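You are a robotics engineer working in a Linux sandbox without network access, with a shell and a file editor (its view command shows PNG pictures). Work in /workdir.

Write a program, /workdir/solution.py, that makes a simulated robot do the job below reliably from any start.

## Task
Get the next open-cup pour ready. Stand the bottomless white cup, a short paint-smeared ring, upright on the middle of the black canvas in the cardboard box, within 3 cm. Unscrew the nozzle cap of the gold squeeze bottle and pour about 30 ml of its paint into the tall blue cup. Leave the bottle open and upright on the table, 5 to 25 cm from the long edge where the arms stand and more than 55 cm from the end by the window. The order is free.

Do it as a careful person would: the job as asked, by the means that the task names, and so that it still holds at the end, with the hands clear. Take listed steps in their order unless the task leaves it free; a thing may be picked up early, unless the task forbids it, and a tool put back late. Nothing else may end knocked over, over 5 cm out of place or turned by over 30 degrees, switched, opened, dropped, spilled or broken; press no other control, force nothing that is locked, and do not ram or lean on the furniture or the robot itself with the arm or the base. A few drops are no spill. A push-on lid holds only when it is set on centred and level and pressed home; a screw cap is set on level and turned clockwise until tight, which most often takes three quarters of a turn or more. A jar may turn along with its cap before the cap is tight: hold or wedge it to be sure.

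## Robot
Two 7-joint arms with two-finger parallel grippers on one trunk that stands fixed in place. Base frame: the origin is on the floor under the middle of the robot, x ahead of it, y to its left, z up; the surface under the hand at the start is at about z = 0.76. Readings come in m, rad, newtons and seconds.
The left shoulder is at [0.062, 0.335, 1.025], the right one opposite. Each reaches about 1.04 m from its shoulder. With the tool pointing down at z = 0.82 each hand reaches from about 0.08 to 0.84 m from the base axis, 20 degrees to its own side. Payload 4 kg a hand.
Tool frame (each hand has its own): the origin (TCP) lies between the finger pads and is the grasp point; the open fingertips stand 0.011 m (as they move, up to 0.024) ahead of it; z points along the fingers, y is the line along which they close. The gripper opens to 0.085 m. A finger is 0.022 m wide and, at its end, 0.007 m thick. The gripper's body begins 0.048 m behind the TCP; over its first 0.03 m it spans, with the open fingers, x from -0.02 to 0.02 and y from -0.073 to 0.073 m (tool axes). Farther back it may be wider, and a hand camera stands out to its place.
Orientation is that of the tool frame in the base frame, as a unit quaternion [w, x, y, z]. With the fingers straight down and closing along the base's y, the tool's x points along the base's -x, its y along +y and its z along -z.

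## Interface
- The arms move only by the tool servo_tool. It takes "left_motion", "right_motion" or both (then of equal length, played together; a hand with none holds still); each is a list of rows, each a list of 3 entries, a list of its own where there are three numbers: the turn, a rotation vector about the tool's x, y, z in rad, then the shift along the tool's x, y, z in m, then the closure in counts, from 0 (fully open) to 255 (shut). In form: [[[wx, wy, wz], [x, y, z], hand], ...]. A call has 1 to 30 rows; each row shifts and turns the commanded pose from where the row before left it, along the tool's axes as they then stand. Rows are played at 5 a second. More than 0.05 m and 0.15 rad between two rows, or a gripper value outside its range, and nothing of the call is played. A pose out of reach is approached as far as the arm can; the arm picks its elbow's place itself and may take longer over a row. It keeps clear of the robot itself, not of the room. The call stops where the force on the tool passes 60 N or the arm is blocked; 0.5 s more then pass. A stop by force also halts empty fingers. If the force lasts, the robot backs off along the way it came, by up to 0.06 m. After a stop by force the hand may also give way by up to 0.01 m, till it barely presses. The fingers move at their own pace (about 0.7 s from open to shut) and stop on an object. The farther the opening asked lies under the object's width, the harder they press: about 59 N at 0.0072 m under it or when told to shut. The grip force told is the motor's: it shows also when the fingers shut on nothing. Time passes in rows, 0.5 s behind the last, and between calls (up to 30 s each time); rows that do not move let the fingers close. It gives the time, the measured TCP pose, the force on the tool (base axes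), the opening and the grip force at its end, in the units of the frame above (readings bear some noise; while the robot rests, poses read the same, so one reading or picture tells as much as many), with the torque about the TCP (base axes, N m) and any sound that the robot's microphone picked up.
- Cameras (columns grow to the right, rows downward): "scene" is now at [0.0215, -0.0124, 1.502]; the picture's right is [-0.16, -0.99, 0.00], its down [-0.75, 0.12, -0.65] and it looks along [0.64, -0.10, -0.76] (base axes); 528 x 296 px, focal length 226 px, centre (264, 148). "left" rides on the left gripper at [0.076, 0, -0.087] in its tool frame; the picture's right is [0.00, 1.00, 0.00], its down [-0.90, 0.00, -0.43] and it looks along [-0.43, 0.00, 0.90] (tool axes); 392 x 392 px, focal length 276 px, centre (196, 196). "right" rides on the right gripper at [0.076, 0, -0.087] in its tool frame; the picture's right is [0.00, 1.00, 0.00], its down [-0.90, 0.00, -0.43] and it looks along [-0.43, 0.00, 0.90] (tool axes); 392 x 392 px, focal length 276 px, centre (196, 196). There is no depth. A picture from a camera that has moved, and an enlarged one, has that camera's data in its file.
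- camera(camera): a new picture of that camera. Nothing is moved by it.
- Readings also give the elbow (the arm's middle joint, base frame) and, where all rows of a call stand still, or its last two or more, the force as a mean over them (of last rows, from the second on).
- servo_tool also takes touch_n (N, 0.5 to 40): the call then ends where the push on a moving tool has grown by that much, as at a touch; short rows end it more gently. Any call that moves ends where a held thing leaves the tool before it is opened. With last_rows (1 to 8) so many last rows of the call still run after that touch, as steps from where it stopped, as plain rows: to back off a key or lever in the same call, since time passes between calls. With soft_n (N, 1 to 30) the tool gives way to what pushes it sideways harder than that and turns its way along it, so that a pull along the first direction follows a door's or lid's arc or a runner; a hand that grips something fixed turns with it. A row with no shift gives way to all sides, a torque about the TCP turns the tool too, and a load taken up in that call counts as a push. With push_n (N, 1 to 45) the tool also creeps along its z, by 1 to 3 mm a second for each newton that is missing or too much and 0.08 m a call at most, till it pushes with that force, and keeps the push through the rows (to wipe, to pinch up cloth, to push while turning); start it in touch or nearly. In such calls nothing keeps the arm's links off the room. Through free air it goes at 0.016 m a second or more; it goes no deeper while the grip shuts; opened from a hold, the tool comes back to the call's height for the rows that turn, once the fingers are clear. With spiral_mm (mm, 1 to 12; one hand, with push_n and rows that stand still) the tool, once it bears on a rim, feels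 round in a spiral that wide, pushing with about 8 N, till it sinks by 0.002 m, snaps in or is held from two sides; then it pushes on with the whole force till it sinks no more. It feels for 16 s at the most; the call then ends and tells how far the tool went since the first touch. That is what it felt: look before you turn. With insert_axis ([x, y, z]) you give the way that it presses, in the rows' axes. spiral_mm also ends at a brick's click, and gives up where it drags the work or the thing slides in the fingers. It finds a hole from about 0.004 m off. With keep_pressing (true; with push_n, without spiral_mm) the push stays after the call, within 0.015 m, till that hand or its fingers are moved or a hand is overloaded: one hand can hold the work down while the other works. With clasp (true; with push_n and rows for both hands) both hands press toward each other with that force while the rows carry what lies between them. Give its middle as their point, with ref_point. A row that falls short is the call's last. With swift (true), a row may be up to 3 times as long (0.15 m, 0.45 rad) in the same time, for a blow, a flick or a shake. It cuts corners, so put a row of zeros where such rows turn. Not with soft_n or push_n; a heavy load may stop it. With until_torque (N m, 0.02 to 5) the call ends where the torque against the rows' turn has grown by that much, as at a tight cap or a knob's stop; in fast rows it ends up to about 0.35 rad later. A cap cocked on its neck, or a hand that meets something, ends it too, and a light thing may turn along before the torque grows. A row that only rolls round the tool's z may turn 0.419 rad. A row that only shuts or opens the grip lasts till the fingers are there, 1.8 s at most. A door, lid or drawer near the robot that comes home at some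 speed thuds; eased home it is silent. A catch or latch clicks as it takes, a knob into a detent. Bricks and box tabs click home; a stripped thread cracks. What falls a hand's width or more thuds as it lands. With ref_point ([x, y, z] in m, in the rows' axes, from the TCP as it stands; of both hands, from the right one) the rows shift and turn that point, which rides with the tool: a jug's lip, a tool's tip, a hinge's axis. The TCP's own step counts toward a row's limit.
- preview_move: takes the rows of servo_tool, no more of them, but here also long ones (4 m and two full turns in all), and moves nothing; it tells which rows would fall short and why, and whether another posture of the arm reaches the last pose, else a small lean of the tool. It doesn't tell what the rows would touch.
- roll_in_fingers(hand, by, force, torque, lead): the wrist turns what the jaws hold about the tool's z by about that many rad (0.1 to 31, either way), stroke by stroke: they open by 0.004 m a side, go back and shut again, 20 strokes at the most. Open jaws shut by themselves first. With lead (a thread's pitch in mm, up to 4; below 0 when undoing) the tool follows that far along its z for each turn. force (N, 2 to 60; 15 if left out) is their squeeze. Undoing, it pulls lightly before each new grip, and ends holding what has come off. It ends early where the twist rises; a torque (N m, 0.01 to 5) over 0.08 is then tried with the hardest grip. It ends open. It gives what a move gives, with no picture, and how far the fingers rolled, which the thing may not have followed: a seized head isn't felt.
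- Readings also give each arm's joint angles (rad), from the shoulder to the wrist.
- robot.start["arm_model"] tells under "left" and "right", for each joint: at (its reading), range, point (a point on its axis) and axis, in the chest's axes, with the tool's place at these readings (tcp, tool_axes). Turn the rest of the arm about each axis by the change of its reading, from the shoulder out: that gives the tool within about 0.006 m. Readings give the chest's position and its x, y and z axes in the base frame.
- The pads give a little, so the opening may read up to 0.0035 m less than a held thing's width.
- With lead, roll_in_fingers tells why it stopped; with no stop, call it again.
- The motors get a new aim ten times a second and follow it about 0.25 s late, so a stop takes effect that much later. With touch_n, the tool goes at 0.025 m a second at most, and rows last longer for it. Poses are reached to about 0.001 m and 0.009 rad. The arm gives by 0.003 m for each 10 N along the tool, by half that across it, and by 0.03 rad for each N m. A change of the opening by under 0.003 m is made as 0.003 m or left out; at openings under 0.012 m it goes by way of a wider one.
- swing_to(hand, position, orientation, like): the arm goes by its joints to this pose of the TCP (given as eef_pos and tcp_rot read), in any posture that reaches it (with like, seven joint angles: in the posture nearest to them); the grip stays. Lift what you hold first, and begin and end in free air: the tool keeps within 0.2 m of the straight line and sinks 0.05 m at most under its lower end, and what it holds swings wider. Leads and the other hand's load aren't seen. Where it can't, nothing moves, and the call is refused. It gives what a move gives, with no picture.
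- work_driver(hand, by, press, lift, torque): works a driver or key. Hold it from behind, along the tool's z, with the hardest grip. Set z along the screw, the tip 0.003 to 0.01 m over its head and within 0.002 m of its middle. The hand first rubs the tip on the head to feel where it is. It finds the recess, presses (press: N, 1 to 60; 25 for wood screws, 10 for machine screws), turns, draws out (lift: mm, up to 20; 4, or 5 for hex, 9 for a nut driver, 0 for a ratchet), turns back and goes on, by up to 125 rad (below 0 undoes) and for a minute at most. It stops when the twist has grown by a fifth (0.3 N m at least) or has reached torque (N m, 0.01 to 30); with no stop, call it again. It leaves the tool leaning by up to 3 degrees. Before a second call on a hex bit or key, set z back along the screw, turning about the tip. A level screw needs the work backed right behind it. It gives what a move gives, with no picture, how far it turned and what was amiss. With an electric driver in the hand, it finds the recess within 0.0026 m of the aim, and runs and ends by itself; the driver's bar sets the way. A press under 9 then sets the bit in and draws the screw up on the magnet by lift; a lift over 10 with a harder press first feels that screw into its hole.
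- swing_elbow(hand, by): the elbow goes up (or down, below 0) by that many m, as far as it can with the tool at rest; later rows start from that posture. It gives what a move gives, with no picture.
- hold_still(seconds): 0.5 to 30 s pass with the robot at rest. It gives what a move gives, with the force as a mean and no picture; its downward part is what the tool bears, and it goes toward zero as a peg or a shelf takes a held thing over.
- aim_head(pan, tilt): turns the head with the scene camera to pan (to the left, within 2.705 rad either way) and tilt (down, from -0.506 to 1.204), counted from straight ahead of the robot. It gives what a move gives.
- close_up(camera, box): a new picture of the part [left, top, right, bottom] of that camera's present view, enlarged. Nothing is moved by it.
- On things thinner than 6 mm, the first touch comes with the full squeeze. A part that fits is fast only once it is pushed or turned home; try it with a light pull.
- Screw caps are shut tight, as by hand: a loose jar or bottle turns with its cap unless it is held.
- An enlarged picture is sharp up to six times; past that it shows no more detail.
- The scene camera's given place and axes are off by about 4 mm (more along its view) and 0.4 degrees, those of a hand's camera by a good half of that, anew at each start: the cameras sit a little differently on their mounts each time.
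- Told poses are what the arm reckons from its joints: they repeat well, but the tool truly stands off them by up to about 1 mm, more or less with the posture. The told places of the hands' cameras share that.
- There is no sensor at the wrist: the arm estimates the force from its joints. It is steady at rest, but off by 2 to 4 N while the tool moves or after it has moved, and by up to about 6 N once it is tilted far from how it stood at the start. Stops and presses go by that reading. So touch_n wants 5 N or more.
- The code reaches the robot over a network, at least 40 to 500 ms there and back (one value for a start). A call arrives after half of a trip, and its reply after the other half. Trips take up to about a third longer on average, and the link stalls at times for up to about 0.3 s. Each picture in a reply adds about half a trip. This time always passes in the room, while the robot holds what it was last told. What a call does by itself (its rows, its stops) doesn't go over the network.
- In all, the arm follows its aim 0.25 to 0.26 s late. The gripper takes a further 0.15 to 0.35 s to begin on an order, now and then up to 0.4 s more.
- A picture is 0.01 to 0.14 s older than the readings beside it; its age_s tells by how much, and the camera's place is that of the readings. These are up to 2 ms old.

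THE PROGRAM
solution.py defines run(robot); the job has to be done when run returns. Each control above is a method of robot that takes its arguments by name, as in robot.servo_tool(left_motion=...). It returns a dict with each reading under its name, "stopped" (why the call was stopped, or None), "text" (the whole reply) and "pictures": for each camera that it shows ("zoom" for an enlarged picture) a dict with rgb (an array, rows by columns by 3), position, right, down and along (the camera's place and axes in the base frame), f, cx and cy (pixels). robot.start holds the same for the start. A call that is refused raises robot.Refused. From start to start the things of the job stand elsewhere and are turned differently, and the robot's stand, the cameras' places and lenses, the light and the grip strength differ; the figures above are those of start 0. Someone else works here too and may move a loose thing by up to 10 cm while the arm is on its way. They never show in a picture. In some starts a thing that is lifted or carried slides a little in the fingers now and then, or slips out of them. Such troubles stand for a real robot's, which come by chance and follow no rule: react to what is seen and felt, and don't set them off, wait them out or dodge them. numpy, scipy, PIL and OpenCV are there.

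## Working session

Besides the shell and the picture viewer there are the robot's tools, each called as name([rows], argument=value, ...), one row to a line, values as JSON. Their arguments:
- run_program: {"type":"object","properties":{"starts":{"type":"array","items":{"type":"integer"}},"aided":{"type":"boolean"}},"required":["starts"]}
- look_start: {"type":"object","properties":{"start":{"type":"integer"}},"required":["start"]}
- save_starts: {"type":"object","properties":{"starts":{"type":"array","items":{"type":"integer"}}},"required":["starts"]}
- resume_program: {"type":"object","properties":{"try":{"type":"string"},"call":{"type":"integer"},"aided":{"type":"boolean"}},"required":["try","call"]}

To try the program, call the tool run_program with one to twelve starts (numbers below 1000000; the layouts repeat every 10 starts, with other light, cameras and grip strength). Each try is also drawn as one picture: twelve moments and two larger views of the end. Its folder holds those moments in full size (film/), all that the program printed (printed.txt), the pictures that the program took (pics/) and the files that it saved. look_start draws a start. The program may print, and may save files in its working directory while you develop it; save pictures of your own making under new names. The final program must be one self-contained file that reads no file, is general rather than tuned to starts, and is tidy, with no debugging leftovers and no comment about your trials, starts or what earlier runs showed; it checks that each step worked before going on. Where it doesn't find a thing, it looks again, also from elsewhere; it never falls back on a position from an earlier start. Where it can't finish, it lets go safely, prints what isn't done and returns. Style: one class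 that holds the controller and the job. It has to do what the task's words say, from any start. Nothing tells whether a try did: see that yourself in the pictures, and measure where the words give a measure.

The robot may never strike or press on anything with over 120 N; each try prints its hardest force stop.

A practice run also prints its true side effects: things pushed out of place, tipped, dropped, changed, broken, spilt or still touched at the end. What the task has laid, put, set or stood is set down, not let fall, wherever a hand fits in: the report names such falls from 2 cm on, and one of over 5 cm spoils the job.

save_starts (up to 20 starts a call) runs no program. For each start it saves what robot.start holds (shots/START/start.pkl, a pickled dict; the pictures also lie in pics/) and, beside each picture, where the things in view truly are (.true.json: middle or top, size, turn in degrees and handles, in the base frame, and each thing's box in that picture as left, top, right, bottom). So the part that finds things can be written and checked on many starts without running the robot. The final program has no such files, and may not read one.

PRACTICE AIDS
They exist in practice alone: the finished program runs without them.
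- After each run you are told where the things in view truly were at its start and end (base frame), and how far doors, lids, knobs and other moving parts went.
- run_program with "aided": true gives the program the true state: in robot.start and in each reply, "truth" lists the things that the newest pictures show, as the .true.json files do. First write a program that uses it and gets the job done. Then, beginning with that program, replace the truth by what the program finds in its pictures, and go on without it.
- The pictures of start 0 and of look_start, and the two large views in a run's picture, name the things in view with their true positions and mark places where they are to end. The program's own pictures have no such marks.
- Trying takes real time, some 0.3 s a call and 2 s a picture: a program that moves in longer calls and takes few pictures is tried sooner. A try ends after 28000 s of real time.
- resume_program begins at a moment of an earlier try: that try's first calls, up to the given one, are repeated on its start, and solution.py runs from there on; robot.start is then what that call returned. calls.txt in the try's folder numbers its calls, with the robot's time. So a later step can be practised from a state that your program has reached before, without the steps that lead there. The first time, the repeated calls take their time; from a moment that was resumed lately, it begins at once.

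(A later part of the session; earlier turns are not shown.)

```bash
cd /workdir/dev; sed -n 420,830p main.py
```

```text
        for span in np.maximum(3.0, reach / np.array([1, 2, 3])):
            points, normals = self.border(model(values))
            run = np.linspace(-span, span, 4 * int(span) + 1)
            profiles = self.sample(image, points[:, None] + run[:, None] * normals[:, None])
            seen = ~np.isnan(profiles).any(1)
            if hidden is not None:
                seen &= ~hidden(points)
            if seen.sum() < max(12, 0.35 * len(points)):
                return values, 0.0
            falls = -6.3 * gaussian_filter1d(profiles[seen], 2.5, axis=1, order=1, mode="nearest")
            edges = (points[seen] + run[falls.argmax(1), None] * normals[seen])[falls.max(1) > contrast]
            if len(edges) < 10:
                return values, 0.0
            result = least_squares(lambda v: self.outside(model(v), edges)[0], values, loss="cauchy",
                                   f_scale=max(0.7, span / 8), x_scale=0.001, max_nfev=15)
            values, share = result.x, np.sum(np.abs(result.fun) < max(1.0, reach / 8)) / seen.sum()
        return values, share

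    def ring_likeness(self, picture, places, foot):
        """For each place, how much it looks like the ring there: white walls all round a shaded floor."""
        toward = picture["position"][:2] - places
        bearings = np.arctan2(toward[:, 1], toward[:, 0])[:, None] + np.linspace(-0.85, 0.85, 9)
        outward = np.stack([np.cos(bearings), np.sin(bearings)], -1)

        def shades(image, heights, radii):
            points = [self.lifted(places[:, None] + radius * outward, foot + height)
                      for height, radius in zip(heights, radii)]
            return self.sample(image, self.project(picture, np.array(points)))

        (_, wide), (top, narrow) = RING
        light, contrasts = self.brightness(picture, 2), []
        for heights, radii in (((top - 0.003, top), (narrow, narrow - 0.004)),
                               ((0.007, 0), (-wide, 0.002 - wide)),
                               ((0.015, top), (wide - 0.002, narrow - 0.008)),
                               ((0.018, 0), (0.002 - wide, 0.005 - wide))):
            wall, floor = shades(light, heights, radii)
            contrasts.append(((wall - floor) / 0.25).clip(-1, 1).mean(1) + 0.05 * (wall - floor).mean(1).clip(0, 1))
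        tint = np.abs(shades(self.blueness(picture), (0.02, 0.02), (wide, -wide))).mean((0, 2))
        return np.nan_to_num((np.min(contrasts, 0) + np.mean(contrasts, 0)) / 2 - 2 * tint, nan=-1)

    def spot_ring(self, picture, grid, foot):
        places = grid.reshape(-1, 2)
        places = self.near(places[self.ring_likeness(picture, places, foot).argmax()], 0.008, 0.0005).reshape(-1, 2)
        likeness = self.ring_likeness(picture, places, foot)
        xy = np.average(places, 0, np.exp(likeness / 0.04))
        coarse = np.linalg.norm(self.lifted(xy, foot) - picture["position"]) / picture["f"] > 0.002
        self.last_share = [round(float(likeness.max()), 2)]  # DEV
        return xy if likeness.max() > (0.52 if coarse else 0.65) else None

    def fallen_likeness(self, picture, maps, places, attitude):
        """For each place, how much it looks like the ring resting so: edges all round white walls, a dark foot."""
        def pixels(heights, outward):
            along = (heights - RING_MIDDLE[UPRIGHT])[..., None] * axes[:, 2]
            return self.project(picture, middles + along + np.interp(heights, *zip(*RING))[..., None] * outward)

        grain, white, streak = maps
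        axes, turns = self.axes(*attitude), np.linspace(0, 2 * np.pi, 21)[:, None]
        middles = np.column_stack([places, self.floor(places) + RING_MIDDLE[attitude[1]]])[:, None]
        around = np.cos(turns) * axes[:, 0] + np.sin(turns) * axes[:, 1]
        flank = np.cross(axes[:, 2], middles - picture["position"])
        flank /= np.linalg.norm(flank, axis=-1, keepdims=True)
        foot, wall, top = (pixels(np.array(height), around) for height in np.linspace(0, RING[1][0], 3))
        lines = [foot, top] + 2 * [pixels(np.linspace(0, RING[1][0], 6), side * flank) for side in (1, -1)]
        steps = np.hstack([np.diff(line, axis=1) @ [1, 1j] for line in lines])
        grains = np.hstack([self.sample(grain, (line[:, 1:] + line[:, :-1]) / 2) for line in lines])
        ways = (steps / abs(steps)) ** 2
        support = -(grains * ways.conj()).real * abs(steps) / abs(steps).sum(1, keepdims=True)
        edges = support.sum(1) - abs((support * ways).sum(1))  # edges that all run one way do not count
        shades = self.sample(white, wall) + self.sample(streak, top) - self.sample(streak, foot)
        return np.nan_to_num(edges + shades.mean(1), nan=-1)

    def spot_fallen(self, picture, grid):
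        """The likeness, place and attitude (heading, rest) of what looks most like the ring, resting in any way."""
        def best(places, attitude):
            likeness = self.fallen_likeness(picture, (grain, white, streak), places.reshape(-1, 2), attitude)
            return likeness.max(), places.reshape(-1, 2)[likeness.argmax()], attitude

        light = self.brightness(picture, 1)
        slope = cv2.Sobel(light, -1, 1, 0) + 1j * cv2.Sobel(light, -1, 0, 1)
        grain = gaussian_filter(slope ** 2, 1.0) / (gaussian_filter(abs(slope) ** 2, 1.0) + 0.05)
        white = 0.3 * (light - np.median(light)).clip(-1, 0.4) - abs(self.blueness(picture))
        streak, found = light - gaussian_filter(light, 2.0), []
        for heading, rest in [(0, UPRIGHT), (0, INVERTED)] + [(heading, LYING) for heading in range(0, 360, 20)]:
            close_by = self.near(best(grid, (heading, rest))[1], 0.006, 0.001)
            found += [best(close_by, (heading + turn, rest)) for turn in (-7, 0, 7)]
        self.found = found  # DEV
        return max(found, key=lambda fit: fit[0])

    def spot(self, picture, thing, grid, foot=TABLE):
        """Where on the grid of places the ring, the cup or the bottle stands in the picture, or None."""
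        def model(xy):
            return [self.outline(picture, self.solid(xy, profile))]

        if thing == "ring":
            return self.spot_ring(picture, grid, foot)
        profile, colour = (CUP, 0.15) if thing == "cup" else (BOTTLE, -0.5)
        image = np.sign(colour) * self.blueness(picture)
        surface = [(height, 0.92 * np.interp(height, *zip(*profile))) for height in (0.003, 0.04, 0.075, 0.11)]
        points = self.lifted(grid, 0)[:, :, None] + self.solid((0, 0), surface)[::5]
        tints = self.sample(image, self.project(picture, points))
        score = np.nan_to_num(tints / abs(colour), nan=0.4).clip(0, 1).mean(-1)
        peaks = np.argwhere((score == maximum_filter(score, 9)) & (score > 0.45))
        fits = [(None, 0.5)]
        for row, column in sorted(peaks, key=lambda peak: -score[tuple(peak)])[:4]:
            distance = np.linalg.norm(self.lifted(grid[row, column], TABLE + 0.03) - picture["position"])
            fits.append(self.fit(image, model, grid[row, column], 0.012 * picture["f"] / distance, 0.06))
        self.last_share = [round(float(f[1]), 2) for f in fits[1:]]  # DEV
        return max(fits, key=lambda found: found[1])[0]

    @staticmethod
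    def near(xy, reach=0.13, step=0.005):
        steps = np.arange(-reach, reach + step / 2, step)
        return np.asarray(xy)[:2] + np.stack(np.meshgrid(steps, steps), -1)

    def strip(self):
        """Places on the free strip of table in front of the box."""
        return self.on_table(np.arange(0.01, self.wall + 0.02, 0.005)[:, None],
                             np.arange(-0.75, self.edge_span[1] + 0.03, 0.005)[None])

    def find_table(self, picture):
        """Finds the table's front edge, how far it runs, and the foot of the box's front wall."""
        def along(image, x, z):
            return self.sample(image, self.project(picture, self.lifted(np.stack(np.broadcast_arrays(x, ys), -1), z)))

        warm = -self.blueness(picture)
        wood = self.brightness(picture, 1) + 3 * warm
        xs, ys = np.arange(0.1, 0.5, 0.003)[:, None], np.arange(-1.4, 0.8, 0.01)
        lines = []
        for slope in np.arange(-0.12, 0.121, 0.01):
            floor, rim, inner = (along(wood, xs + slope * ys + offset, TABLE - SLAB) for offset in (-0.008, 0.008, 0.1))
            steps = np.where(np.abs(inner - rim) < 0.25, np.nan_to_num(rim - floor).clip(0, 0.8), 0)
            row = steps.sum(1).argmax()
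            lines.append((steps[row].sum(), xs[row, 0], slope, ys[median_filter(steps[row], 9) > 0.15]))
        _, edge, slope, seen = max(lines, key=lambda line: line[0])
        depths = np.arange(0.1, 0.6, 0.003)
        tints = along(warm, edge + slope * ys + depths[:, None], TABLE)
        cardboard = (tints > np.nanmedian(tints[0]) + 0.08).sum(1) > 35
        if len(seen) < 50 or not cardboard.any():
            return False
        self.edge, self.edge_slope, self.edge_span = edge, slope, (seen.min(), seen.max())
        self.wall = depths[cardboard.argmax()]
        return True

    def survey(self, thing):
        """Finds a thing on the table with the head camera, or else from where the hands wait."""
        for camera, pan in (("scene", 0.0), ("scene", 0.4), ("scene", -0.4), ("left", 0.0), ("right", 0.0)):
            self.aim_head(pan)
            xy = self.spot(self.look(camera), thing, self.strip())
            if xy is not None:
                closer = self.zoom(camera, self.solid(xy, ((0, 0.09), (BULK[thing][1], 0.09))))
                xy = self.spot(closer, thing, self.near(xy, 0.03))
            if xy is not None:
                self.places[thing] = xy
                return xy
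        self.lost.add(thing)
        raise RuntimeError(f"the {thing} was not found")

    def aim_head(self, pan, tilt=0.92):
        if np.abs(np.array(self.state["head pan, tilt"]) - [pan, tilt]).max() > 0.03:
            self.call("aim_head", pan=pan, tilt=tilt)

    def glance(self, *things):
        """Updates the places of things that the head camera sees; returns how far any has moved."""
        view, moved = self.look("scene"), 0.0
        for thing in things:
            xy = self.spot(view, thing, self.near(self.places[thing]) if thing in self.places else self.strip())
            if xy is not None:
                moved = max(moved, np.linalg.norm(xy - self.places.get(thing, xy)))
                self.places[thing] = xy
        return moved

    def find_canvas(self, picture, guess, reach):
        """The middle of the dark square that stands out most within reach of the guess, or None."""
        image, yaws = self.brightness(picture, 1), np.arange(0.0, 90.0, 6.0)
        around = self.sample(image, self.project(picture, self.lifted(self.near(guess, 0.25), CANVAS_TOP)))
        dark, plain = np.nanpercentile(around, (8, 55))
        image = ((image - dark) / max(plain - dark, 0.1)).clip(0, 1)
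        for span, step, band in ((reach, 0.012, 0.016), (0.056, 0.004, 0.007), (0.006, 0.0015, 0.004)):
            grid, found = self.near(guess, span, step).reshape(-1, 2), []
            for yaw in yaws:
                contrasts, weights = [], []
                for side in range(4):
                    _, along, out = self.axes(yaw + 90 * side).T
                    facing = out[:2] @ (picture["position"][:2] - guess) > CANVAS_SIDE / 2
                    border = (self.lifted(grid, CANVAS_TOP - CANVAS_DEPTH * facing)[:, None]
                              + CANVAS_SIDE * (out / 2 + np.linspace(-0.47, 0.47, 24)[:, None] * along))
                    outer, inner = (self.sample(image, self.project(picture, border + way * band * out))
                                    for way in (1, -1))
                    contrasts.append(np.nan_to_num(outer - inner).mean(1))
                    weights.append(0.3 if facing else 1.0)  # a side that faces the camera ends in shadow
                contrast = np.average(contrasts, 0, weights)
                found.append((contrast.max(), yaw, grid[contrast.argmax()]))
            contrast, yaw, guess = max(found, key=lambda square: square[0])
            yaws = yaw + np.linspace(-1.5, 1.5, 9) * (yaws[1] - yaws[0])
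        self.last_share = contrast, yaw  # DEV
        return guess if contrast > 0.2 else None

    def check_seat(self):
        """Sees how far the bottle has slid in the right hand, where its mouth is and whether the cap is on."""
        def shade(x, y, z):
            points = np.stack(np.broadcast_arrays(x - BOTTLE_GRIP - slide, y + aside, z + ahead), -1)
            return np.nan_to_num(self.sample(gold, self.project(picture, position + points @ axes.T)), nan=0.3)

        picture = self.look("right")
        position, axes = self.pose("right")
        gold, across, fits = -self.blueness(picture), np.linspace(-0.01, 0.01, 5), []
        slide, aside, ahead = (grid.reshape(-1, 1) for grid in np.meshgrid(
            np.arange(-0.012, 0.046, 0.001), np.arange(-0.008, 0.0081, 0.001), np.arange(-0.015, 0.0151, 0.0015)))
        for top in (BOTTLE[2][0], MOUTH):  # where the gold ends with the cap on, and with it off
            heights = np.linspace(0.1, top, 16)
            radii = np.interp(heights, *zip(*BOTTLE, (CAP_FOOT, NECK)))
            turned = radii / (ahead - CAMERA[2])  # seen from close by, the outline lies before the axis
            y, z = radii * np.sqrt(1 - turned ** 2), -radii * turned
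            falls = [shade(heights, side * (y - 0.001), z) - shade(heights, side * (y + 0.001), z) for side in (1, -1)]
            falls.append(shade(top - 0.003, across, -0.012) - shade(top + 0.005, across, 0.012))
            above = np.median(shade(top + 0.014, 1.2 * across, 0), 1)
            score = np.hstack(falls).clip(-0.25, 0.25).mean(1) - 0.5 * (above - 0.3).clip(0)
            fits.append((score.max(), top < MOUTH, slide[score.argmax(), 0], ahead[score.argmax(), 0]))
        self.last_share = (*max(fits), min(fits)[0])  # DEV
        score, self.capped, self.slide, ahead = max(fits)
        if score < 0.08:
            raise RuntimeError("the bottle is not seen between the fingers")
        self.mouth = np.array([MOUTH - BOTTLE_GRIP - self.slide, 0, ahead])

    def track(self, hand, thing, settle=True):
        """Finds a thing again with a hand's camera, until it is seen at rest; fails if it is gone or far off."""
        known = self.places[thing]
        for _ in range(6):
            before = self.places[thing]
            xy = self.spot(self.look(hand), thing, self.near(before, 0.13 if thing == "cup" else 0.04))
            if xy is None:
                break
            self.places[thing] = xy
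            if np.linalg.norm(xy - known) > 0.03:
                break
            if not settle or np.linalg.norm(xy - before) < 0.0035:
                return xy
            self.call("hold_still", seconds=0.5)
        raise RuntimeError(f"the {thing} is no longer where it was")

    def look_into_cup(self, expected):
        """From an enlarged picture: the height and radius of the disc at the cup's bottom, and its floor's tints."""
        def rim(values):
            return [self.outline(picture, self.circle(values[:2], TABLE + CUP[1][0], values[2], 96))]

        def disc(values):
            return [self.outline(picture, self.circle(xy + values[2] * picture["right"][:2], values[0], values[1], 96))]

        def hidden(pixels):
            return self.outside(rim([*xy, CUP[1][1] - 0.004]), pixels)[0] > 0

        picture = self.zoom("left", self.solid(expected, ((0, 0.035), (0.11, 0.052))))
        image = self.blueness(picture)
        (*xy, _), share = self.fit(image, rim, (*expected, CUP[1][1]), 14, 0.05)
        if share < 0.5 or np.linalg.norm(xy - expected) > 0.005:
            raise RuntimeError("the cup is no longer where it was")
        self.last_share = np.round(1000 * (xy - expected), 2), round(float(share), 2)  # DEV
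        fits = [self.fit(-image, disc, (TABLE + height, np.interp(height, *zip(*CUP_INSIDE)), 0), 12, 0.04, hidden)
                for height in (0.002, 0.012)]
        values, share = max(fits, key=lambda found: found[1])
        self.last_share += np.round(1000 * values, 2), round(float(share), 2)  # DEV
        floor = self.near(xy, CUP_INSIDE[0][1], 0.002).reshape(-1, 2)
        floor = floor[np.linalg.norm(floor - xy, axis=1) < CUP_INSIDE[0][1] - 0.002]
        floor = self.project(picture, self.lifted(floor, (values if self.empty is None else self.empty)[0]))
        return values[:2] if share > 0.3 else None, self.sample(image, floor[~hidden(floor)])

    def gauge(self, xy):
        """How many ml of paint lie in the cup: from the puddle's size at first, and then from its level."""
        disc, tints = self.look_into_cup(xy)
        covered = np.mean(tints < self.empty[2] - 0.09)
        puddle = np.interp(covered, *zip(*PUDDLE))
        if covered < 0.9 or disc is None:
            return puddle
        rise, growth = disc - self.empty[:2]
        slant, taper = WATCH[0] / WATCH[1], np.polyfit(*zip(*CUP_INSIDE), 1)[0]
        depth = min(rise, (slant * rise + growth) / (slant + taper))  # a puddle short of the wall seems too high
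        radius = np.interp(CUP_INSIDE[0][0] + depth / 2, *zip(*CUP_INSIDE))
        return max(puddle, 1e6 * math.pi * radius ** 2 * (depth - MENISCUS))

    # ------------------------------------------------------ taking from above

    def way_down(self, thing, xy, axes):
        """A hand's poses down to a thing and back: aloft, far, close, gripping, lifted, and aloft again."""
        grasp = self.lifted(xy - AHEAD * axes[:2, 2], self.floor(xy) + FROM_ABOVE[thing][0])
        far, close = grasp - 0.12 * axes[:, 2], grasp - 0.07 * axes[:, 2]
        positions = self.lifted(far[:2], 1.1), far, close, grasp, grasp + 0.04 * UP, self.lifted(far[:2], ALOFT)
        return [(position, axes) for position in positions]

    def room_down(self, hand, thing, xy, axes):
        return self.room(hand, self.filled(self.way_down(thing, xy, axes)), FROM_ABOVE[thing][2], skip=[thing])

    def reach_for(self, hand, thing, close, grasp):
        self.move(hand, close)
        if self.play(hand, [grasp], step=0.01, touch_n=10):
            self.move(hand, close)
            raise RuntimeError(f"the hand met something on its way to the {thing}")
        self.take(hand, thing, FROM_ABOVE[thing][1], 0.013)

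    def pick(self, hand, thing, axes):
        """Goes down to a thing, finding it twice more on the way, and lifts it."""
        aloft, far = self.way_down(thing, self.places[thing], axes)[:2]
        self.swing(hand, aloft)
        self.grip(hand, FROM_ABOVE[thing][2])
        self.move(hand, far)
        self.move(hand, self.way_down(thing, self.track(hand, thing, settle=False), axes)[2])
        close, grasp, up, aloft = self.way_down(thing, self.track(hand, thing), axes)[2:]
        self.reach_for(hand, thing, close, grasp)
        self.move(hand, up, step=0.01)
        self.move(hand, aloft)

    def put_aside(self, hand="left", fits=lambda xy: True, attitudes=()):
        """Stands what a hand holds on a near and free place of the table that fits, with the given axes if any."""
        if not self.held[hand]:
            return
        thing = self.held[hand][0]
        grip, _, opening = FROM_ABOVE[thing]
        if thing != "cap":
            self.lift_clear(hand)
        position, axes = self.pose(hand)
        self.glance("cup")
        idle = "right" if hand == "left" else "left"
        other = self.body(idle, self.pose(idle), BOTTLE_WIDTH)
        twist = self.state[hand + "_joint angles"][6]
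        unwind = SIDE[hand] * (twist - np.clip(twist, -2.0, 2.0))
        options = []
        for xy in self.stands():
            bearings = [math.atan2(y, x) for x, y in (xy, position[:2]) - SHOULDER[hand][:2]]
            gaps = [np.linalg.norm(xy - place) - BULK[name][0] - BULK[thing][0] for name, place in self.places.items()]
            cost = 0.07 * (np.linalg.norm(xy - position[:2]) + abs(self.depth(xy) - 0.15))
            for turned in attitudes or [Rotation.from_euler("z", bearings[0] - bearings[1] + unwind).as_matrix() @ axes]:
                poses = [(self.lifted(xy, z), turned) for z in (TABLE + grip, TABLE + grip + 0.075, position[2])]
                options.append((min(self.room(hand, poses, opening, other=other), *gaps), cost, poses))
        for down, _, over in self.ranked(options, 0.06):
            if fits(down[0][:2]):
                (self.swing if attitudes else self.move)(hand, over)
                self.set_down(hand, down)
                self.release(hand, opening)
                self.move(hand, over)
                return
        raise RuntimeError(f"there is no room to put the {thing} down")

    def fetch(self, hand, thing, fits):
        """Takes a thing that is hemmed in from straight above, and stands it at a place that fits."""
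        xy, options = self.places[thing], []
        for heading in range(0, 360, 10):
            for pitch in (95, 103, 111):
                axes = self.axes(heading, pitch)
                twist = abs(self.posture(hand, self.way_down(thing, xy, axes)[3])[0][6])
                options.append((self.room_down(hand, thing, xy, axes), 0.003 * twist + 1e-4 * pitch, axes))
        ways = self.ranked(options, 0.025)
        if not ways or (thing == "bottle" and not self.capped):
            raise RuntimeError(f"there is no room to take the {thing}")
        try:
            self.pick(hand, thing, ways[0])
            self.put_aside(hand, fits)
        finally:
            self.let_go([hand])

    def approach(self, hand, thing, headings):
        """Finds a thing and the best of the headings that have room at its place; fetches it out if there is none."""
        for _ in range(2):
            xy = self.survey(thing)
            self.glance(*({"cup", "bottle"} - {thing}))
            for heading in headings(xy):
                return xy, heading
            self.fetch(hand, thing, headings)
        raise RuntimeError(f"the {thing} still has no room")

    # -------------------------------------------------------------- the ring

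    def over_canvas(self, back, height, xy=None):
        """The left hand's pose this far short of the canvas's middle (or of xy), pointing away from its shoulder."""
        x, y = self.canvas - SHOULDER["left"][:2]
        heading = math.degrees(math.atan2(y, x)) + self.slant
        axes = self.axes(heading, self.pitch)
        short = back * self.axes(heading)[:2, 2] + AHEAD * axes[:2, 2]
        return self.lifted((self.canvas if xy is None else xy) - short, height), axes

    def survey_canvas(self):
        """Finds the canvas with the head camera, and the steepest pitch of the hand that still reaches it."""
        guess = self.on_table(self.wall + 0.33, 0.0)
        for pan, tilt in ((0.0, 0.92), (0.0, 0.7), (0.25, 0.8)):
            self.aim_head(pan, tilt)
            self.look("scene")
            self.canvas = self.find_canvas(self.zoom("scene", self.circle(guess, CANVAS_TOP, 0.36)), guess, 0.2)
            if self.canvas is not None:
                for self.pitch in range(42, 25, -1):
                    if self.posture("left", self.over_canvas(-0.005, CANVAS_TOP + RING_GRIP + 0.02))[2] < 0.722:
                        break
                return
        raise RuntimeError("the canvas was not found")

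    def refine_canvas(self):
        xy = self.find_canvas(self.look("left"), self.canvas, 0.11)
        if xy is None:
            raise RuntimeError("the canvas is not seen from above")
        self.canvas = xy

    def ring_headings(self, xy):
        return self.ranked((self.room_down("left", "ring", xy, self.axes(heading, self.pitch)),
                            abs(heading + 50) * 5e-5, heading) for heading in range(-170, 180, 10))

    def ring_on_canvas(self):
        xy = self.spot(self.look("left"), "ring", self.near(self.canvas, 0.14), CANVAS_TOP)
        self.ring_in_box = xy is not None
        if xy is None:
            raise RuntimeError("the ring is not seen upright on the canvas")
        return xy

    def leaned(self, pose):
        """A pose of the left hand, with the wrist leaned toward the shoulder as far as the arm's length demands."""
```

```bash
cd /workdir/dev; sed -n 830,1272p main.py
```

```text
        """A pose of the left hand, with the wrist leaned toward the shoulder as far as the arm's length demands."""
        pivot = np.cross(pose[0] - SHOULDER["left"], UP)
        for angle in np.arange(0, 1, 0.05):
            axes = Rotation.from_rotvec(angle * pivot / np.linalg.norm(pivot)).as_matrix() @ pose[1]
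            if self.posture("left", (pose[0], axes))[2] < 0.7:
                break
        return pose[0], axes

    def search_ring(self):
        """Looks down on the table and into the box for the ring, and then again from right over the best place."""
        def look_down(xy, reach):
            self.swing("left", self.leaned((self.lifted(xy - [0.06, 0], ALOFT), self.axes(0, 68))))
            return self.spot_fallen(self.look("left"), self.near(xy, reach, 0.004))

        self.lift_clear("left")
        if "ring" in self.places:
            return look_down(self.places.pop("ring"), 0.12)
        found = [look_down(self.on_table(depth, self.canvas[1] + aside), 0.18)
                 for depth, asides in ((0.15, (-0.2, 0.05, 0.3)), (self.wall + 0.1, (0.25, 0.0))) for aside in asides]
        return look_down(max(found, key=lambda fit: fit[0])[1], 0.05)

    def turn_ring(self, xy, heading, rest):
        """Takes the fallen ring out to the open table, with a quarter turn toward upright if the hand has room."""
        quarter, options = {UPRIGHT: 0, LYING: LYING - UPRIGHT, INVERTED: INVERTED - LYING}[rest], []
        for side in range(0, 360, 180 if rest == LYING else 15):
            for pitch in range(TURNING_PITCH, 60, -9):
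                turn = quarter * (pitch == TURNING_PITCH and not (rest == LYING and side))
                aloft, *way = self.way_down("ring", xy, self.axes(heading + side, pitch))[:4]
                way.insert(0, self.leaned(aloft))
                margin = self.room("left", self.filled(way), in_box=self.depth(xy) > self.wall)
                twist = abs(self.posture("left", way[-1])[0][6])
                options.append((margin, 0.003 * twist - 0.025 * bool(turn), (way, pitch - turn)))
        for (aloft, far, close, grasp), pitch in self.ranked(options, 0.025):
            self.swing("left", aloft)
            self.grip("left", OPEN)
            self.move("left", far, step=0.02)
            try:
                self.reach_for("left", "ring", close, grasp)
                self.move("left", far, aloft, step=0.015)
                self.put_aside("left", self.ring_headings, [self.axes(way, pitch) for way in (-105, -75, 75, 105)])
            except RuntimeError:
                if self.held["left"]:
                    self.let_go(["left"])
                else:
                    self.move("left", far, aloft)
                raise
            return
        raise RuntimeError("there is no room to take the fallen ring")

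    def right_ring(self):
        """Gets a ring that has fallen to stand upright on the table again."""
        for _ in range(5):
            likeness, xy, (heading, rest) = self.search_ring()
            if likeness < 0.55 or (rest == UPRIGHT and self.depth(xy) < self.wall):
                self.lost.discard("ring")
                self.park("left")
                return
            self.turn_ring(xy, heading, rest)
        raise RuntimeError("the ring does not come to stand upright")

    def place_ring(self):
        if self.canvas is None:
            self.survey_canvas()
        if not (self.held["left"] or self.ring_in_box):
            if "ring" in self.lost:
                self.right_ring()
            _, heading = self.approach("left", "ring", self.ring_headings)
            self.pick("left", "ring", self.axes(heading, self.pitch))
        standing = CANVAS_TOP + RING_GRIP
        self.lift_clear("left")
        self.slant = -math.copysign(SLANT, self.state["left_joint angles"][4])
        self.play("left", [self.over_canvas(0.3, ALOFT)])
        self.check_hold("left")
        if self.miss("left", self.over_canvas(0.3, ALOFT)) > 0.01:
            self.swing("left", self.over_canvas(0.3, ALOFT))
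        self.ring_in_box = True
        self.refine_canvas()
        self.move("left", self.over_canvas(0.2, 1.06), self.over_canvas(0.12, 1.0))
        self.raise_elbow("left", 0.01)
        if not self.held["left"]:
            xy = self.ring_on_canvas()
            self.grip("left", OPEN)
            self.reach_for("left", "ring", self.over_canvas(0.05, 0.92, xy), self.over_canvas(0, standing, xy))
            self.move("left", self.over_canvas(0.01, standing + 0.02, xy), step=0.01)
        self.move("left", self.over_canvas(0.02, 0.935), self.over_canvas(0, standing + 0.038), step=0.025)
        self.set_down("left", self.over_canvas(0, standing), 0.032)
        self.release("left", OPEN)
        self.places.pop("ring")
        self.move("left", self.over_canvas(0.05, 0.92), step=0.015)
        self.move("left", self.over_canvas(0.12, 1.0))
        xy = self.ring_on_canvas()
        self.move("left", self.over_canvas(0.2, 1.06), self.over_canvas(0.3, ALOFT))
        self.refine_canvas()
        if np.linalg.norm(xy - self.canvas) > 0.018:
            raise RuntimeError("the ring stands off the middle of the canvas")

    # ------------------------------------------------------------ the bottle

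    def beside(self, xy, heading, back=0.0, lift=0.0):
        """The right hand's pose for a bottle that stands at xy, or this far back and up from it."""
        axes = self.axes(heading)
        return self.lifted(xy, TABLE + BOTTLE_GRIP + lift) - back * axes[:, 2], axes

    def heading(self):
        pointing = self.pose("right")[1][:, 2]
        return math.degrees(math.atan2(pointing[1], pointing[0]))

    def way_to_bottle(self, xy, heading):
        return [self.beside(xy, heading, back, lift) for back, lift in ((0.11, 0.2), (0.11, 0), (0.06, 0), (0, 0))]

    def bottle_headings(self, xy):
        ways = ((heading, self.filled(self.way_to_bottle(xy, heading))) for heading in range(10, 160, 5))
        return self.ranked((self.room("right", way, AROUND_BOTTLE, skip=["bottle"]), abs(heading - 80) * 1e-4, heading)
                           for heading, way in ways)

    def take_bottle(self, heading):
        """Finds the bottle from close by and grips it."""
        self.move("right", *self.way_to_bottle(self.track("right", "bottle"), heading)[2:], step=0.012)
        self.take("right", "bottle", BOTTLE_WIDTH, 0.009)
        self.check_seat()

    def hold_bottle(self):
        """Has the right hand hold the bottle from the side, in a new grip if it has slid in the old one."""
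        if self.held["right"]:
            self.check_seat()
            if abs(self.slide) > 0.75 * MOST_SLIDE:
                self.stand_bottle()
                self.regrip()
            return
        self.park("left")
        self.park("right")
        xy, heading = self.approach("right", "bottle", self.bottle_headings)
        aloft, far = self.way_to_bottle(xy, heading)[:2]
        self.grip("right", AROUND_BOTTLE)
        self.swing("right", (self.lifted(aloft[0][:2], 1.1), aloft[1]))
        self.move("right", aloft)
        self.raise_elbow("right")
        self.move("right", far)
        self.move("right", self.way_to_bottle(self.track("right", "bottle", settle=False), heading)[2], step=0.02)
        self.take_bottle(heading)
        self.trim_head(xy - self.pose("right")[0][:2])

    def leave_standing(self):
        """Opens the fingers round the bottle that stands in them and draws them back."""
        xy, heading = self.pose("right")[0][:2], self.heading()
        self.release("right", AROUND_BOTTLE)
        self.move("right", self.beside(xy, heading, 0.06), step=0.015)

    def regrip(self):
        self.leave_standing()
        self.take_bottle(self.heading())

    def way_with_bottle(self, xy, heading, height=0.0):
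        """A free way for the upright bottle to at least this height over a place: low if it can be, or None."""
        start, first = self.pose("right")[0][:2], self.heading()
        options = []
        for lift in {max(0.03, height), max(0.14, height)}:
            ends = self.beside(start, first, 0, lift), self.beside(xy, heading, 0, lift)
            ways = [(0, list(ends))]
            for via in range(45, 140, 15):
                turning = abs(via - first) + abs(via - heading) - abs(heading - first)
                turned = self.beside(start, via, 0, lift), self.beside(xy, via, 0, lift)
                ways.append((turning + 20, [ends[0], *turned, ends[1]]))
            given = int(lift == 0.03 and self.bottle_stands())  # it has to leave from there, however tight it is
            options += [(self.room("right", self.filled(way)[given:], BOTTLE_WIDTH), 0.05 * lift + 2e-5 * turning, way)
                        for turning, way in ways]
        return next(iter(self.ranked(options, 0.025)), None)

    def bottle_stands(self):
        return self.pose("right")[0][2] < TABLE + BOTTLE_GRIP + 0.005

    def lift_bottle(self):
        """Lifts the bottle off the table; if it is seen to slide in the fingers, stands it back for a new grip."""
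        for _ in range(3):
            standing = self.pose("right")
            self.move("right", self.raised("right", TABLE + BOTTLE_GRIP + 0.03), step=0.01)
            self.check_seat()
            if abs(self.slide) < MOST_SLIDE:
                return
            print("The bottle slid in the fingers and is gripped anew.")
            self.set_down("right", standing, max(self.slide, 0.0) + 0.012)
            self.regrip()
        raise RuntimeError("the bottle keeps sliding in the fingers")

    def carry_bottle(self, way):
        if self.bottle_stands():
            self.lift_bottle()
        self.move("right", way[0], step=0.02)
        self.move("right", *way[1:], step=0.025)
        self.raise_elbow("right")
        self.check_seat()

    def stand_bottle(self, fits=lambda xy: True):
        """Stands the bottle, without letting go, at a near and roomy place of its strip that fits."""
        self.glance("cup")
        here, first = self.pose("right")[0][:2], self.heading()
        options = []
        for xy in filter(fits, self.stands()):
            for heading in range(30, 140, 15):
                holding = self.room("right", [self.beside(xy, heading, 0, lift) for lift in (0, 0.135)], BOTTLE_WIDTH)
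                leaving = self.room("right", [self.beside(xy, heading, back, lift)
                                              for back, lift in ((0, 0), (0.06, 0), (0.06, 0.2))], AROUND_BOTTLE)
                cost = 0.05 * (np.linalg.norm(xy - here) + abs(self.depth(xy) - 0.15)) + 3e-5 * abs(heading - first)
                options.append((min(holding, leaving), cost, (xy, heading)))
        for xy, heading in self.ranked(options, 0.035)[:40]:
            way = self.way_with_bottle(xy, heading)
            if way:
                self.carry_bottle(way)
                self.set_down("right", self.beside(xy, heading), max(self.slide, 0.0) + 0.012)
                return
        raise RuntimeError("there is no way to a place for the bottle")

    def over_cap(self, xy, heading, height):
        """The left hand's pose over a place, fingers down and closing along the heading."""
        options = [(self.lifted(xy, height), self.axes(heading + side, 90)) for side in (90, -90)]
        return min(options, key=lambda pose: abs(self.posture("left", pose)[0][6]))

    def bring_bottle_into_reach(self):
        """Moves the bottle, if need be, to where the left hand gets over its cap."""
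        def in_reach(xy):
            return self.posture("left", self.over_cap(xy, 90, TABLE + 0.22))[2] < 0.712

        position = self.pose("right")[0]
        if not (self.bottle_stands() and in_reach(position[:2]) and self.depth(position) < self.wall - 0.07):
            self.stand_bottle(in_reach)
            self.regrip()

    def unscrew(self):
        xy, heading = self.pose("right")[0][:2], self.heading()
        hover = self.over_cap(xy, heading, TABLE + 0.22)
        self.swing("left", (np.array([0.36, 0.15, 1.08]), hover[1]))
        self.move("left", (self.lifted(xy + 0.06 * (SHOULDER["left"][:2] - xy), TABLE + 0.25), hover[1]), hover)
        self.grip("left", AROUND_CAP)
        if self.play("left", [self.over_cap(xy, heading, TABLE + CAP_FOOT + CAP_GRIP)], step=0.01, touch_n=10):
            raise RuntimeError("the fingers met the cap from above")
        if abs(self.grip("left", CAP_WIDTH - 0.003) - CAP_WIDTH) > 0.004 or self.state["left_grip_force"] < 3:
            raise RuntimeError("the fingers missed the cap")
        for _ in range(3):
            reply = self.call("roll_in_fingers", hand="left", by=-12, force=30, torque=1.5, lead=-3)
            self.closure["left"] = 255 if reply["left_opening"] < CAP_WIDTH + 0.002 else 120
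            if "come off" in reply["text"]:
                break
        else:
            raise RuntimeError("the cap did not come off")
        self.held["left"] = "cap", self.state["left_opening"]
        self.move("left", self.raised("left", TABLE + 0.215), step=0.01)

    def open_bottle(self):
        self.hold_bottle()
        if self.capped and not self.held["left"]:
            self.bring_bottle_into_reach()
            self.unscrew()
        self.put_aside()
        self.check_seat()
        if self.capped:
            raise RuntimeError("the cap is still on the bottle")

    def leave_bottle(self):
        self.hold_bottle()
        self.park("left")
        self.stand_bottle()
        self.leave_standing()
        if not 0.065 < self.depth(self.track("right", "bottle")) < 0.235:
            raise RuntimeError("the bottle stands outside its strip")

    # -------------------------------------------------------------- the pour

    def tilted(self, plan, tilt):
        """The right hand's pose with the bottle tilted over the cup; at no tilt it waits beside it."""
        xy, heading, sign = plan
        axes = self.axes(heading, 0, sign * tilt)
        forward = sign * self.axes(heading)[:, 1]
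        tilts = (0, 25, 50, 60, 70, 80, 90)
        short = np.interp(tilt, tilts, (0.105, 0.05, 0.004, 0.004, 0.004, 0.004, 0.004))
        height = np.interp(tilt, tilts, (0.185, 0.145, 0.095, 0.08, 0.06, 0.042, 0.03))
        lip = self.lifted(xy, TABLE + CUP[1][0] + height) - short * forward
        return lip - axes @ (self.mouth + [0, sign * (NECK - 0.001), 0]), axes

    def watching(self, bearing, lift=0.0):
        """The left hand's pose with its camera looking down into the cup from a bearing."""
        axes = self.axes(bearing + 180, 55)
        outward = self.axes(bearing)[:, 2]
        return self.lifted(self.places["cup"], TABLE + WATCH[1] + lift) + WATCH[0] * outward - axes @ CAMERA, axes

    def plan_pour(self):
        """The right hand's heading, the side to which it rolls, and the bearing from which the left one watches."""
        options = []
        for heading in range(30, 155, 10):
            for sign in (1, -1):
                poses = [self.tilted((self.places["cup"], heading, sign), tilt) for tilt in (0, 25, 50, 70, 90, 115)]
                margin = self.room("right", poses, BOTTLE_WIDTH, skip=["cup"])
                if margin > 0:
                    right = np.vstack([self.body("right", pose, BOTTLE_WIDTH) for pose in poses])
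                    for bearing in (heading, heading - sign * 30, heading - sign * 60):
                        watching = [self.watching(bearing, lift) for lift in (0, 0.1)]
                        watch = self.room("left", watching, skip=["cup"], other=right)
                        cost = abs(heading - 90) * 5e-5 + abs(bearing - heading) * 3e-5
                        options.append((min(margin, 2 * watch), cost, (heading, sign, bearing)))
        for heading, sign, bearing in self.ranked(options):
            waiting = self.tilted((self.places["cup"], heading, sign), 0)[0]
            way = self.way_with_bottle(waiting[:2], heading, waiting[2] - TABLE - BOTTLE_GRIP)
            if way:
                return heading, sign, bearing, way
        return None

    def tilt_to(self, plan, tilt):
        """Rolls the bottle from its present tilt to another, along the way that keeps it clear of the cup."""
        now = math.degrees(math.acos(np.clip(self.pose("right")[1][2, 0], -1, 1)))
        stops = [stop for stop in (25, 50, 70, 90) if min(now, tilt) + 3 < stop < max(now, tilt) - 3]
        stops.sort(reverse=tilt < now)
        self.move("right", *(self.tilted(plan, stop) for stop in [*stops, tilt]), turn=0.14)

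    def stream(self, plan):
        """Steers the tilt for a slow, even flow until most of the dose is in."""
        readings = []
        while self.tilt < FULL_TILT and len(readings) < 120:
            self.tilt_to(plan, self.tilt)
            self.poured = self.gauge(plan[0])
            readings.append((self.state["clock"], self.poured))
            rate = max(0.0, np.polyfit(*zip(*readings[-3:]), 1)[0]) if len(readings) > 1 else 0.0
            self.say("    flow", round(self.tilt, 1), round(self.poured, 1), round(rate, 2), self.last_share)  # DEV
            if self.poured + 0.6 * rate > STREAM:
                break
            self.tilt += 2.5 if self.poured < 0.3 else np.clip(FLOW - rate, -2, 1.2)
        self.tilt_to(plan, REST_TILT)

    def dash(self, plan, amount):
        """Tips the bottle for somewhat less than this amount and takes it back, all in one move."""
        way = [self.tilted(plan, tilt) for tilt in np.linspace(REST_TILT, self.tilt, 6)]
        self.move("right", *way, *way[-1:] * min(round(3 * amount / FLOW), 15), *way[::-1], turn=0.14)
        self.tilt = min(self.tilt + 1.5, FULL_TILT)

    def meter(self, plan):
        """Pours a stream, and then dashes until the settled level in the cup shows the dose."""
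        if self.empty is None:
            disc, tints = self.look_into_cup(plan[0])
            if disc is None:
                raise RuntimeError("the floor of the cup is not seen")
            self.empty = np.r_[disc, np.median(tints)]
            self.say("    empty", self.empty, self.last_share)  # DEV
        if self.poured < STREAM - 3:
            self.stream(plan)
        for _ in range(10):
            self.call("hold_still", seconds=2.5)
            self.poured = self.gauge(plan[0])
            self.say("    settled", round(self.poured, 1), round(self.tilt, 1), self.last_share)  # DEV
            if self.poured > ENOUGH:
                return
            self.dash(plan, DOSE - self.poured)
        raise RuntimeError(f"only {self.poured:.0f} ml have come out")

    def pour(self):
        if self.poured > ENOUGH:
            return
        self.open_bottle()
        self.glance("cup")
        choice = self.plan_pour()
        if choice is None:
            self.stand_bottle(lambda xy: np.linalg.norm(xy - self.pose("right")[0][:2]) > 0.05)
            self.regrip()
            raise RuntimeError("there was no way to pour from where the bottle stood")
        heading, sign, bearing, way = choice
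        across = self.pose("right")[0][1] > self.places["cup"][1] - 0.05  # the right arm is in the left one's way
        if across:
            self.park("left")
            self.carry_bottle(way)
        self.lift_clear("left")
        self.swing("left", self.watching(bearing, 0.15 if across else 0.1))
        self.track("left", "cup", settle=False)
        if not across:
            self.carry_bottle(way)
        self.move("left", self.watching(bearing))
        plan = self.track("left", "cup"), heading, sign
        try:
            for tilt in (0, DRY_TILT):
                self.tilt_to(plan, tilt)
                self.check_seat()
                if self.capped or abs(self.slide) > MOST_SLIDE:
                    raise RuntimeError("the bottle has slid in the fingers, or its mouth is not seen")
            self.meter(plan)
        finally:
            if self.held["right"]:
                self.tilt_to(plan, 0)

    # --------------------------------------------------------------- the job

    def get_ready(self):
        self.park("right")
        self.park("left")
        for pan, tilt in ((0.0, 0.92), (-0.2, 0.8), (0.2, 1.05)):
            self.aim_head(pan, tilt)
            if self.find_table(self.look("scene")):
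                break
        else:
            raise RuntimeError("the table and the box were not found")
        self.survey("cup")
        self.survey("bottle")

    def let_go(self, hands=SIDE):
        """Feels down with whatever a hand still holds until it stands, opens that hand and draws it clear."""
        for hand in hands:
            if self.held[hand]:
                position, axes = self.pose(hand)
                self.play(hand, [(self.lifted(position[:2], TABLE + 0.02), axes)], step=0.004, touch_n=6)
                self.release(hand, OPEN)
            self.park(hand)

    def attempt(self, step, tries=6):
        """Tries a step until it works, with the empty hands drawn back after each failure."""
        for _ in range(tries):
            try:
                step()
                return True
            except RuntimeError as trouble:
                print(f"{step.__name__}: {trouble}")
                self.say("TROUBLE", trouble), self.look("scene"), self.look("left"), self.look("right")  # DEV
            for hand in SIDE:
                with suppress(RuntimeError):
                    self.park(hand)
        return False

    def run(self):
        if not self.attempt(self.get_ready):
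            print("Not done: the whole job.")
            return
        undone = []
        if not self.attempt(self.place_ring):
            undone.append("standing the ring on the canvas")
            self.attempt(self.put_aside)
        if not self.attempt(self.open_bottle):
            undone += ["opening the bottle", "pouring"]
        elif not self.attempt(self.pour):
            undone.append("pouring")
        if not self.attempt(self.leave_bottle):
            undone.append("leaving the bottle in its place")
        if not self.attempt(self.let_go):
            undone.append("drawing the hands clear")
        print(f"The blue cup holds about {self.poured:.0f} ml.")
        print("Not done: " + "; ".join(undone) + "." if undone else "The job is done.")


def run(robot):
    PourSetup(robot).run()
```

```bash
cd /workdir; cat dev/lg.sh; ls runs | tail -12; for r in 240; do echo == $r; cut -c1-260 runs/032_start$r/log.txt | grep -v 'aim_head\|close_up' | sed -n '/DROP/,$p' | head -80; done
```

```text
#!/bin/bash
grep -v "camera {\|close_up {" /workdir/runs/$1/log.txt | sed -e 's/np.float64//g; s/servo_tool//; s/  */ /g; s/the force on the tool changed by as much as you asked.*/TOUCH/' | cut -c1-${4:-215} | sed -n "${2:-1},${3:-400}p"
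031_start234
031_start235
031_start236
031_start237
031_start238
031_start239
032_start240
032_start241
032_start242
032_start244
032_start245
032_start246
== 240
DROP at [0.6143 0.2129 1.1217] depth 0.3402999999999998
27 59.2 place_ring>grip servo_tool left [0.614, 0.2125, 1.1215] q [-0.28  0.18 -0.29  1.76  2.39 -0.61 -2.02] el 1.4389 F [0.5, -1.3, 0.9] op 0.0749 0.0 REL -239 -3 236  
      SOUND heard: thud
28 61.9 place_ring hold_still {'seconds': 2}
TROUBLE the ring slipped out of the fingers
29 61.9 look>picture camera {'camera': 'scene'}
30 61.9 look>picture camera {'camera': 'left'}
31 61.9 look>picture camera {'camera': 'right'}
32 67.5 park>swing swing_to left [0.3806, 0.4604, 1.15] q [-1.    0.33  0.01  1.55  2.39 -1.88 -0.91] el 1.423 F [0.6, -0.2, 0.5] op 0.0749 0.0   
33 79.2 search_ring>look_down>swing swing_to left [0.3641, -0.1633, 1.1196] q [ 1.2   0.53 -0.01  0.98  0.37  1.49 -1.21] el 1.3881 F [2.0, 0.0, 0.3] op 0.0749 0.0   
34 79.2 look_down>look>picture camera {'camera': 'left'}
    fallen 0.42 (7, 90) next 0.41 err [-174. -373.] tilt 0
35 84.9 search_ring>look_down>swing swing_to left [0.3642, 0.087, 1.1205] q [ 0.93 -0.01  0.02  1.7   0.31  1.22 -0.97] el 1.4461 F [0.2, -0.9, 0.4] op 0.0749 0.0   
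36 84.9 look_down>look>picture camera {'camera': 'left'}
    fallen 0.35 (107, 8) next 0.34 err [-385. -235.] tilt 0
37 92.2 search_ring>look_down>swing swing_to left [0.3637, 0.3367, 1.12] q [-0.02 -0.3   0.02  1.94 -0.01  1.12  0.04] el 1.4259 F [1.3, 0.9, 1.3] op 0.0749 0.1   
38 92.2 look_down>look>picture camera {'camera': 'left'}
    fallen 0.54 (87, 8) next 0.38 err [-386.   76.] tilt 0
39 97.5 search_ring>look_down>swing swing_to left [0.6125, 0.2865, 1.1196] q [ 0.07  0.3  -0.03  1.33  0.05  1.13 -0.11] el 1.4259 F [1.3, -1.7, 3.2] op 0.0749 0.1   
40 97.5 look_down>look>picture camera {'camera': 'left'}
    fallen 0.69 (7, -90) next 0.47 err [ 0. -1.] tilt 0
41 104.3 search_ring>look_down>swing swing_to left [0.6119, 0.0365, 1.1202] q [ 0.6   0.53  0.01  0.98  0.22  1.32 -0.61] el 1.3879 F [-0.1, 0.2, 2.0] op 0.0749 0.1   
42 104.3 look_down>look>picture camera {'camera': 'left'}
    fallen 0.80 (7, -90) next 0.54 err [ 2. -3.] tilt 0
43 109.0 search_ring>look_down>swing swing_to left [0.573, 0.2013, 1.1197] q [ 0.32  0.25  0.01  1.4   0.12  1.12 -0.34] el 1.4329 F [-0.4, 1.0, 2.5] op 0.0749 0.0   
44 109.0 look_down>look>picture camera {'camera': 'left'}
    fallen 0.72 (-7, -90) next 0.41 err [ 0. -3.] tilt 0
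45 112.7 turn_ring>turn_ring>swing swing_to left [0.6446, 0.2027, 1.0999] q [ 0.2   0.71  0.02  0.64 -0.05  1.74 -0.33] el 1.343 F [2.3, 1.2, 1.7] op 0.0749 0.1   
46 114.2 turn_ring>turn_ring>grip servo_tool left [0.6445, 0.2027, 1.0998] q [ 0.2   0.71  0.02  0.64 -0.05  1.74 -0.33] el 1.343 F [2.3, 1.1, 1.8] op 0.0851 0.1   
47 117.0 turn_ring>turn_ring>move servo_tool left [0.6439, 0.2024, 0.9131] q [ 0.2   0.87  0.02  0.94 -0.05  1.43 -0.32] el 1.2961 F [-1.1, 0.6, 0.0] op 0.0851 0.0   
48 118.1 turn_ring>reach_for>move servo_tool left [0.639, 0.2023, 0.8626] q [ 0.2   0.91  0.02  1.04 -0.05  1.3  -0.31] el 1.285 F [2.3, 0.1, 0.7] op 0.0851 0.1   
49 121.7 turn_ring>turn_ring>reach_for servo_tool left [0.6316, 0.2019, 0.7942] q [ 0.21  0.97  0.02  1.14 -0.05  1.13 -0.32] el 1.2628 F [0.2, 1.0, 1.6] op 0.0851 0.0   
50 123.8 reach_for>take>grip servo_tool left [0.6319, 0.2017, 0.795] q [ 0.21  0.97  0.02  1.14 -0.05  1.13 -0.32] el 1.264 F [1.4, 0.6, 3.6] op 0.0521 22.9   
51 124.8 reach_for>take>grip servo_tool left [0.6319, 0.2017, 0.795] q [ 0.21  0.97  0.02  1.14 -0.05  1.13 -0.32] el 1.264 F [1.4, 0.7, 3.6] op 0.0521 23.0   
52 129.7 turn_ring>turn_ring>move servo_tool left [0.6445, 0.2038, 1.0996] q [ 0.19  0.72  0.02  0.64 -0.06  1.74 -0.33] el 1.3423 F [2.5, -0.8, 0.9] op 0.0521 22.1 REL 0 -1 9  
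53 130.8 put_aside>lift_clear>move servo_tool left [0.621, 0.2075, 1.1198] q [ 0.2   0.64  0.02  0.71 -0.06  1.74 -0.33] el 1.362 F [0.9, -0.3, 2.0] op 0.0521 22.4 REL -0 -0 9  
54 130.8 glance>look>picture camera {'camera': 'scene'}
    spot cup [0.4364 0.0213] [0.93] err [-3.6457 -7.7398] true [0.44  0.029 0.815]
55 136.6 turn_ring>put_aside>swing swing_to left [0.4472, 0.2173, 1.1247] q [ 0.25  0.18  0.05  1.4  -0.1   1.52 -1.86] el 1.438 F [0.0, 0.0, 2.8] op 0.0481 0.1 REL 32 -4 343 stopped (left hand): the held thing left the tool; the commanded pose is now the meas
      SOUND heard: thud
      MOVED wet black canvas [0.918, 0.047, 0.827] -> [0.95, 0.037, 0.827] tilt 0
56 139.8 turn_ring>turn_ring>move servo_tool left [0.6129, 0.2006, 0.9771] q [ 0.13  0.73 -0.15  1.02  0.04  1.46 -0.62] el 1.339 F [2.0, -1.2, 4.1] op 0.0485 1.0  stopped in row 13 (left hand): the force on the tool passed its limit at 61 N (the readings are 
TROUBLE the left hand did not get where it should (stopped in row 13 (left hand): the force on the tool passed its limit at 61 N (the readings are from after the stop); the commanded pose is now the measured one)
57 139.8 look>picture camera {'camera': 'scene'}
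58 139.8 look>picture camera {'camera': 'left'}
59 139.8 look>picture camera {'camera': 'right'}
60 142.2 park>grip servo_tool left [0.6129, 0.201, 0.9779] q [ 0.12  0.73 -0.16  1.02  0.04  1.46 -0.62] el 1.3389 F [0.5, 0.8, 3.7] op 0.0756 0.6   
61 143.2 park>grip servo_tool left [0.6129, 0.2008, 0.9779] q [ 0.12  0.73 -0.16  1.02  0.04  1.46 -0.62] el 1.3389 F [0.8, 0.9, 3.9] op 0.0756 0.2   
62 145.0 park>lift_clear>move servo_tool left [0.5852, 0.206, 1.1201] q [ 0.14  0.65 -0.15  0.71  0.02  1.85 -0.62] el 1.3609 F [1.9, 0.9, 0.1] op 0.0752 0.0   
63 158.1 park>swing swing_to left [0.3802, 0.46, 1.1504] q [-0.99  0.33  0.03  1.55  2.39 -1.88 -0.91] el 1.4229 F [-0.2, 0.6, -1.1] op 0.0752 0.1   
64 174.3 search_ring>look_down>swing swing_to left [0.3639, -0.1628, 1.1202] q [ 1.2   0.53 -0.    0.97  0.36  1.5  -1.21] el 1.3869 F [1.9, 0.4, 0.9] op 0.0752 0.1   
65 174.3 look_down>look>picture camera {'camera': 'left'}
    fallen 0.43 (7, 90) next 0.41 err [  12. -386.] tilt 0
66 180.2 search_ring>look_down>swing swing_to left [0.3643, 0.087, 1.12] q [ 0.94 -0.02  0.03  1.71  0.32  1.22 -0.98] el 1.4461 F [-0.3, 1.8, 1.9] op 0.0752 0.0   
67 180.2 look_down>look>picture camera {'camera': 'left'}
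    fallen 0.87 (-7, -90) next 0.68 err [ 0. -4.] tilt 0
68 187.0 search_ring>look_down>swing swing_to left [0.3635, 0.3371, 1.1198] q [-0.02 -0.3   0.02  1.94 -0.01  1.13  0.04] el 1.4261 F [-0.8, -0.5, 3.2] op 0.0752 0.1   
69 187.0 look_down>look>picture camera {'camera': 'left'}
    fallen 0.94 (0, -90) next 0.62 err [ 0. -1.] tilt 0
70 192.4 search_ring>look_down>swing swing_to left [0.6124, 0.2867, 1.1196] q [ 0.07  0.3  -0.04  1.33  0.05  1.13 -0.12] el 1.4259 F [2.4, -0.8, 3.5] op 0.0752 0.0   
71 192.4 look_down>look>picture camera {'camera': 'left'}
    fallen 0.35 (133, 8) next 0.33 err [363. -68.] tilt 0
72 197.7 search_ring>look_down>swing swing_to left [0.6116, 0.0365, 1.1197] q [ 0.59  0.53  0.    0.98  0.22  1.32 -0.61] el 1.388 F [1.6, 2.2, 2.2] op 0.0752 0.2   
73 197.7 look_down>look>picture camera {'camera': 'left'}
    fallen 0.33 (180, 8) next 0.30 err [ 118. -286.] tilt 0
74 203.7 search_ring>look_down>swing swing_to left [0.3834, 0.2151, 1.1199] q [ 0.5  -0.18 -0.    1.85  0.2   1.14 -0.55] el 1.4389 F [-2.5, 0.7, 1.6] op 0.0752 0.1   
75 203.7 look_down>look>picture camera {'camera': 'left'}
    fallen 0.99 (-7, -90) next 0.81 err [ 0. -3.] tilt 0
76 214.3 right_ring>park>swing swing_to left [0.3801, 0.4601, 1.1503] q [-0.98  0.33  0.04  1.55  2.39 -1.88 -0.9 ] el 1.4231 F [-1.5, 0.0, -1.1] op 0.0752 0.0   
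77 214.3 survey>look>picture camera {'camera': 'scene'}
    spot ring [0.4431 0.2055] [0.89] err [ -0.8501 -10.5426] true [0.444 0.216 0.779]
    spot ring [0.4408 0.2065] [0.98] err [-3.2466 -9.4682] true [0.444 0.216 0.779]
79 214.3 glance>look>picture camera {'camera': 'scene'}
    spot cup [0.4348 0.0212] [0.89] err [-5.2037 -7.8453] true [0.44  0.029 0.815]
    spot bottle [ 0.4377 -0.17  ] [0.84] err [ 0.6857 -6.9704] true [ 0.437 -0.163  0.839]
    approach ring (array([0.4408, 0.2065]), -70)
    pick left ring z [ 0.2542 -0.6983 -0.6691] x [ 0.2289 -0.6288  0.7431] room 0.0571419221371301
80 217.9 pick>pick>swing swing_to left [0.4083, 0.2947, 1.1001] q [-0.68  0.1  -0.09  1.92  2.33 -1.44 -1.08] el 1.443 F [0.5, 0.4, 0.5] op 0.0752 0.0   
81 219.0 pick>pick>grip servo_tool left [0.4084, 0.2954, 1.1001] q [-0.68  0.1  -0.09  1.92  2.34 -1.44 -1.09] el 1.4429 F [-0.3, -0.4, 0.9] op 0.0851 0.1   
82 221.3 pick>pick>move servo_tool left [0.4087, 0.2939, 0.8664] q [-0.63  0.6  -0.04  2.26  2.05 -0.92 -0.37] el 1.373 F [0.1, -1.0, 1.1] op 0.0851 0.1   
```

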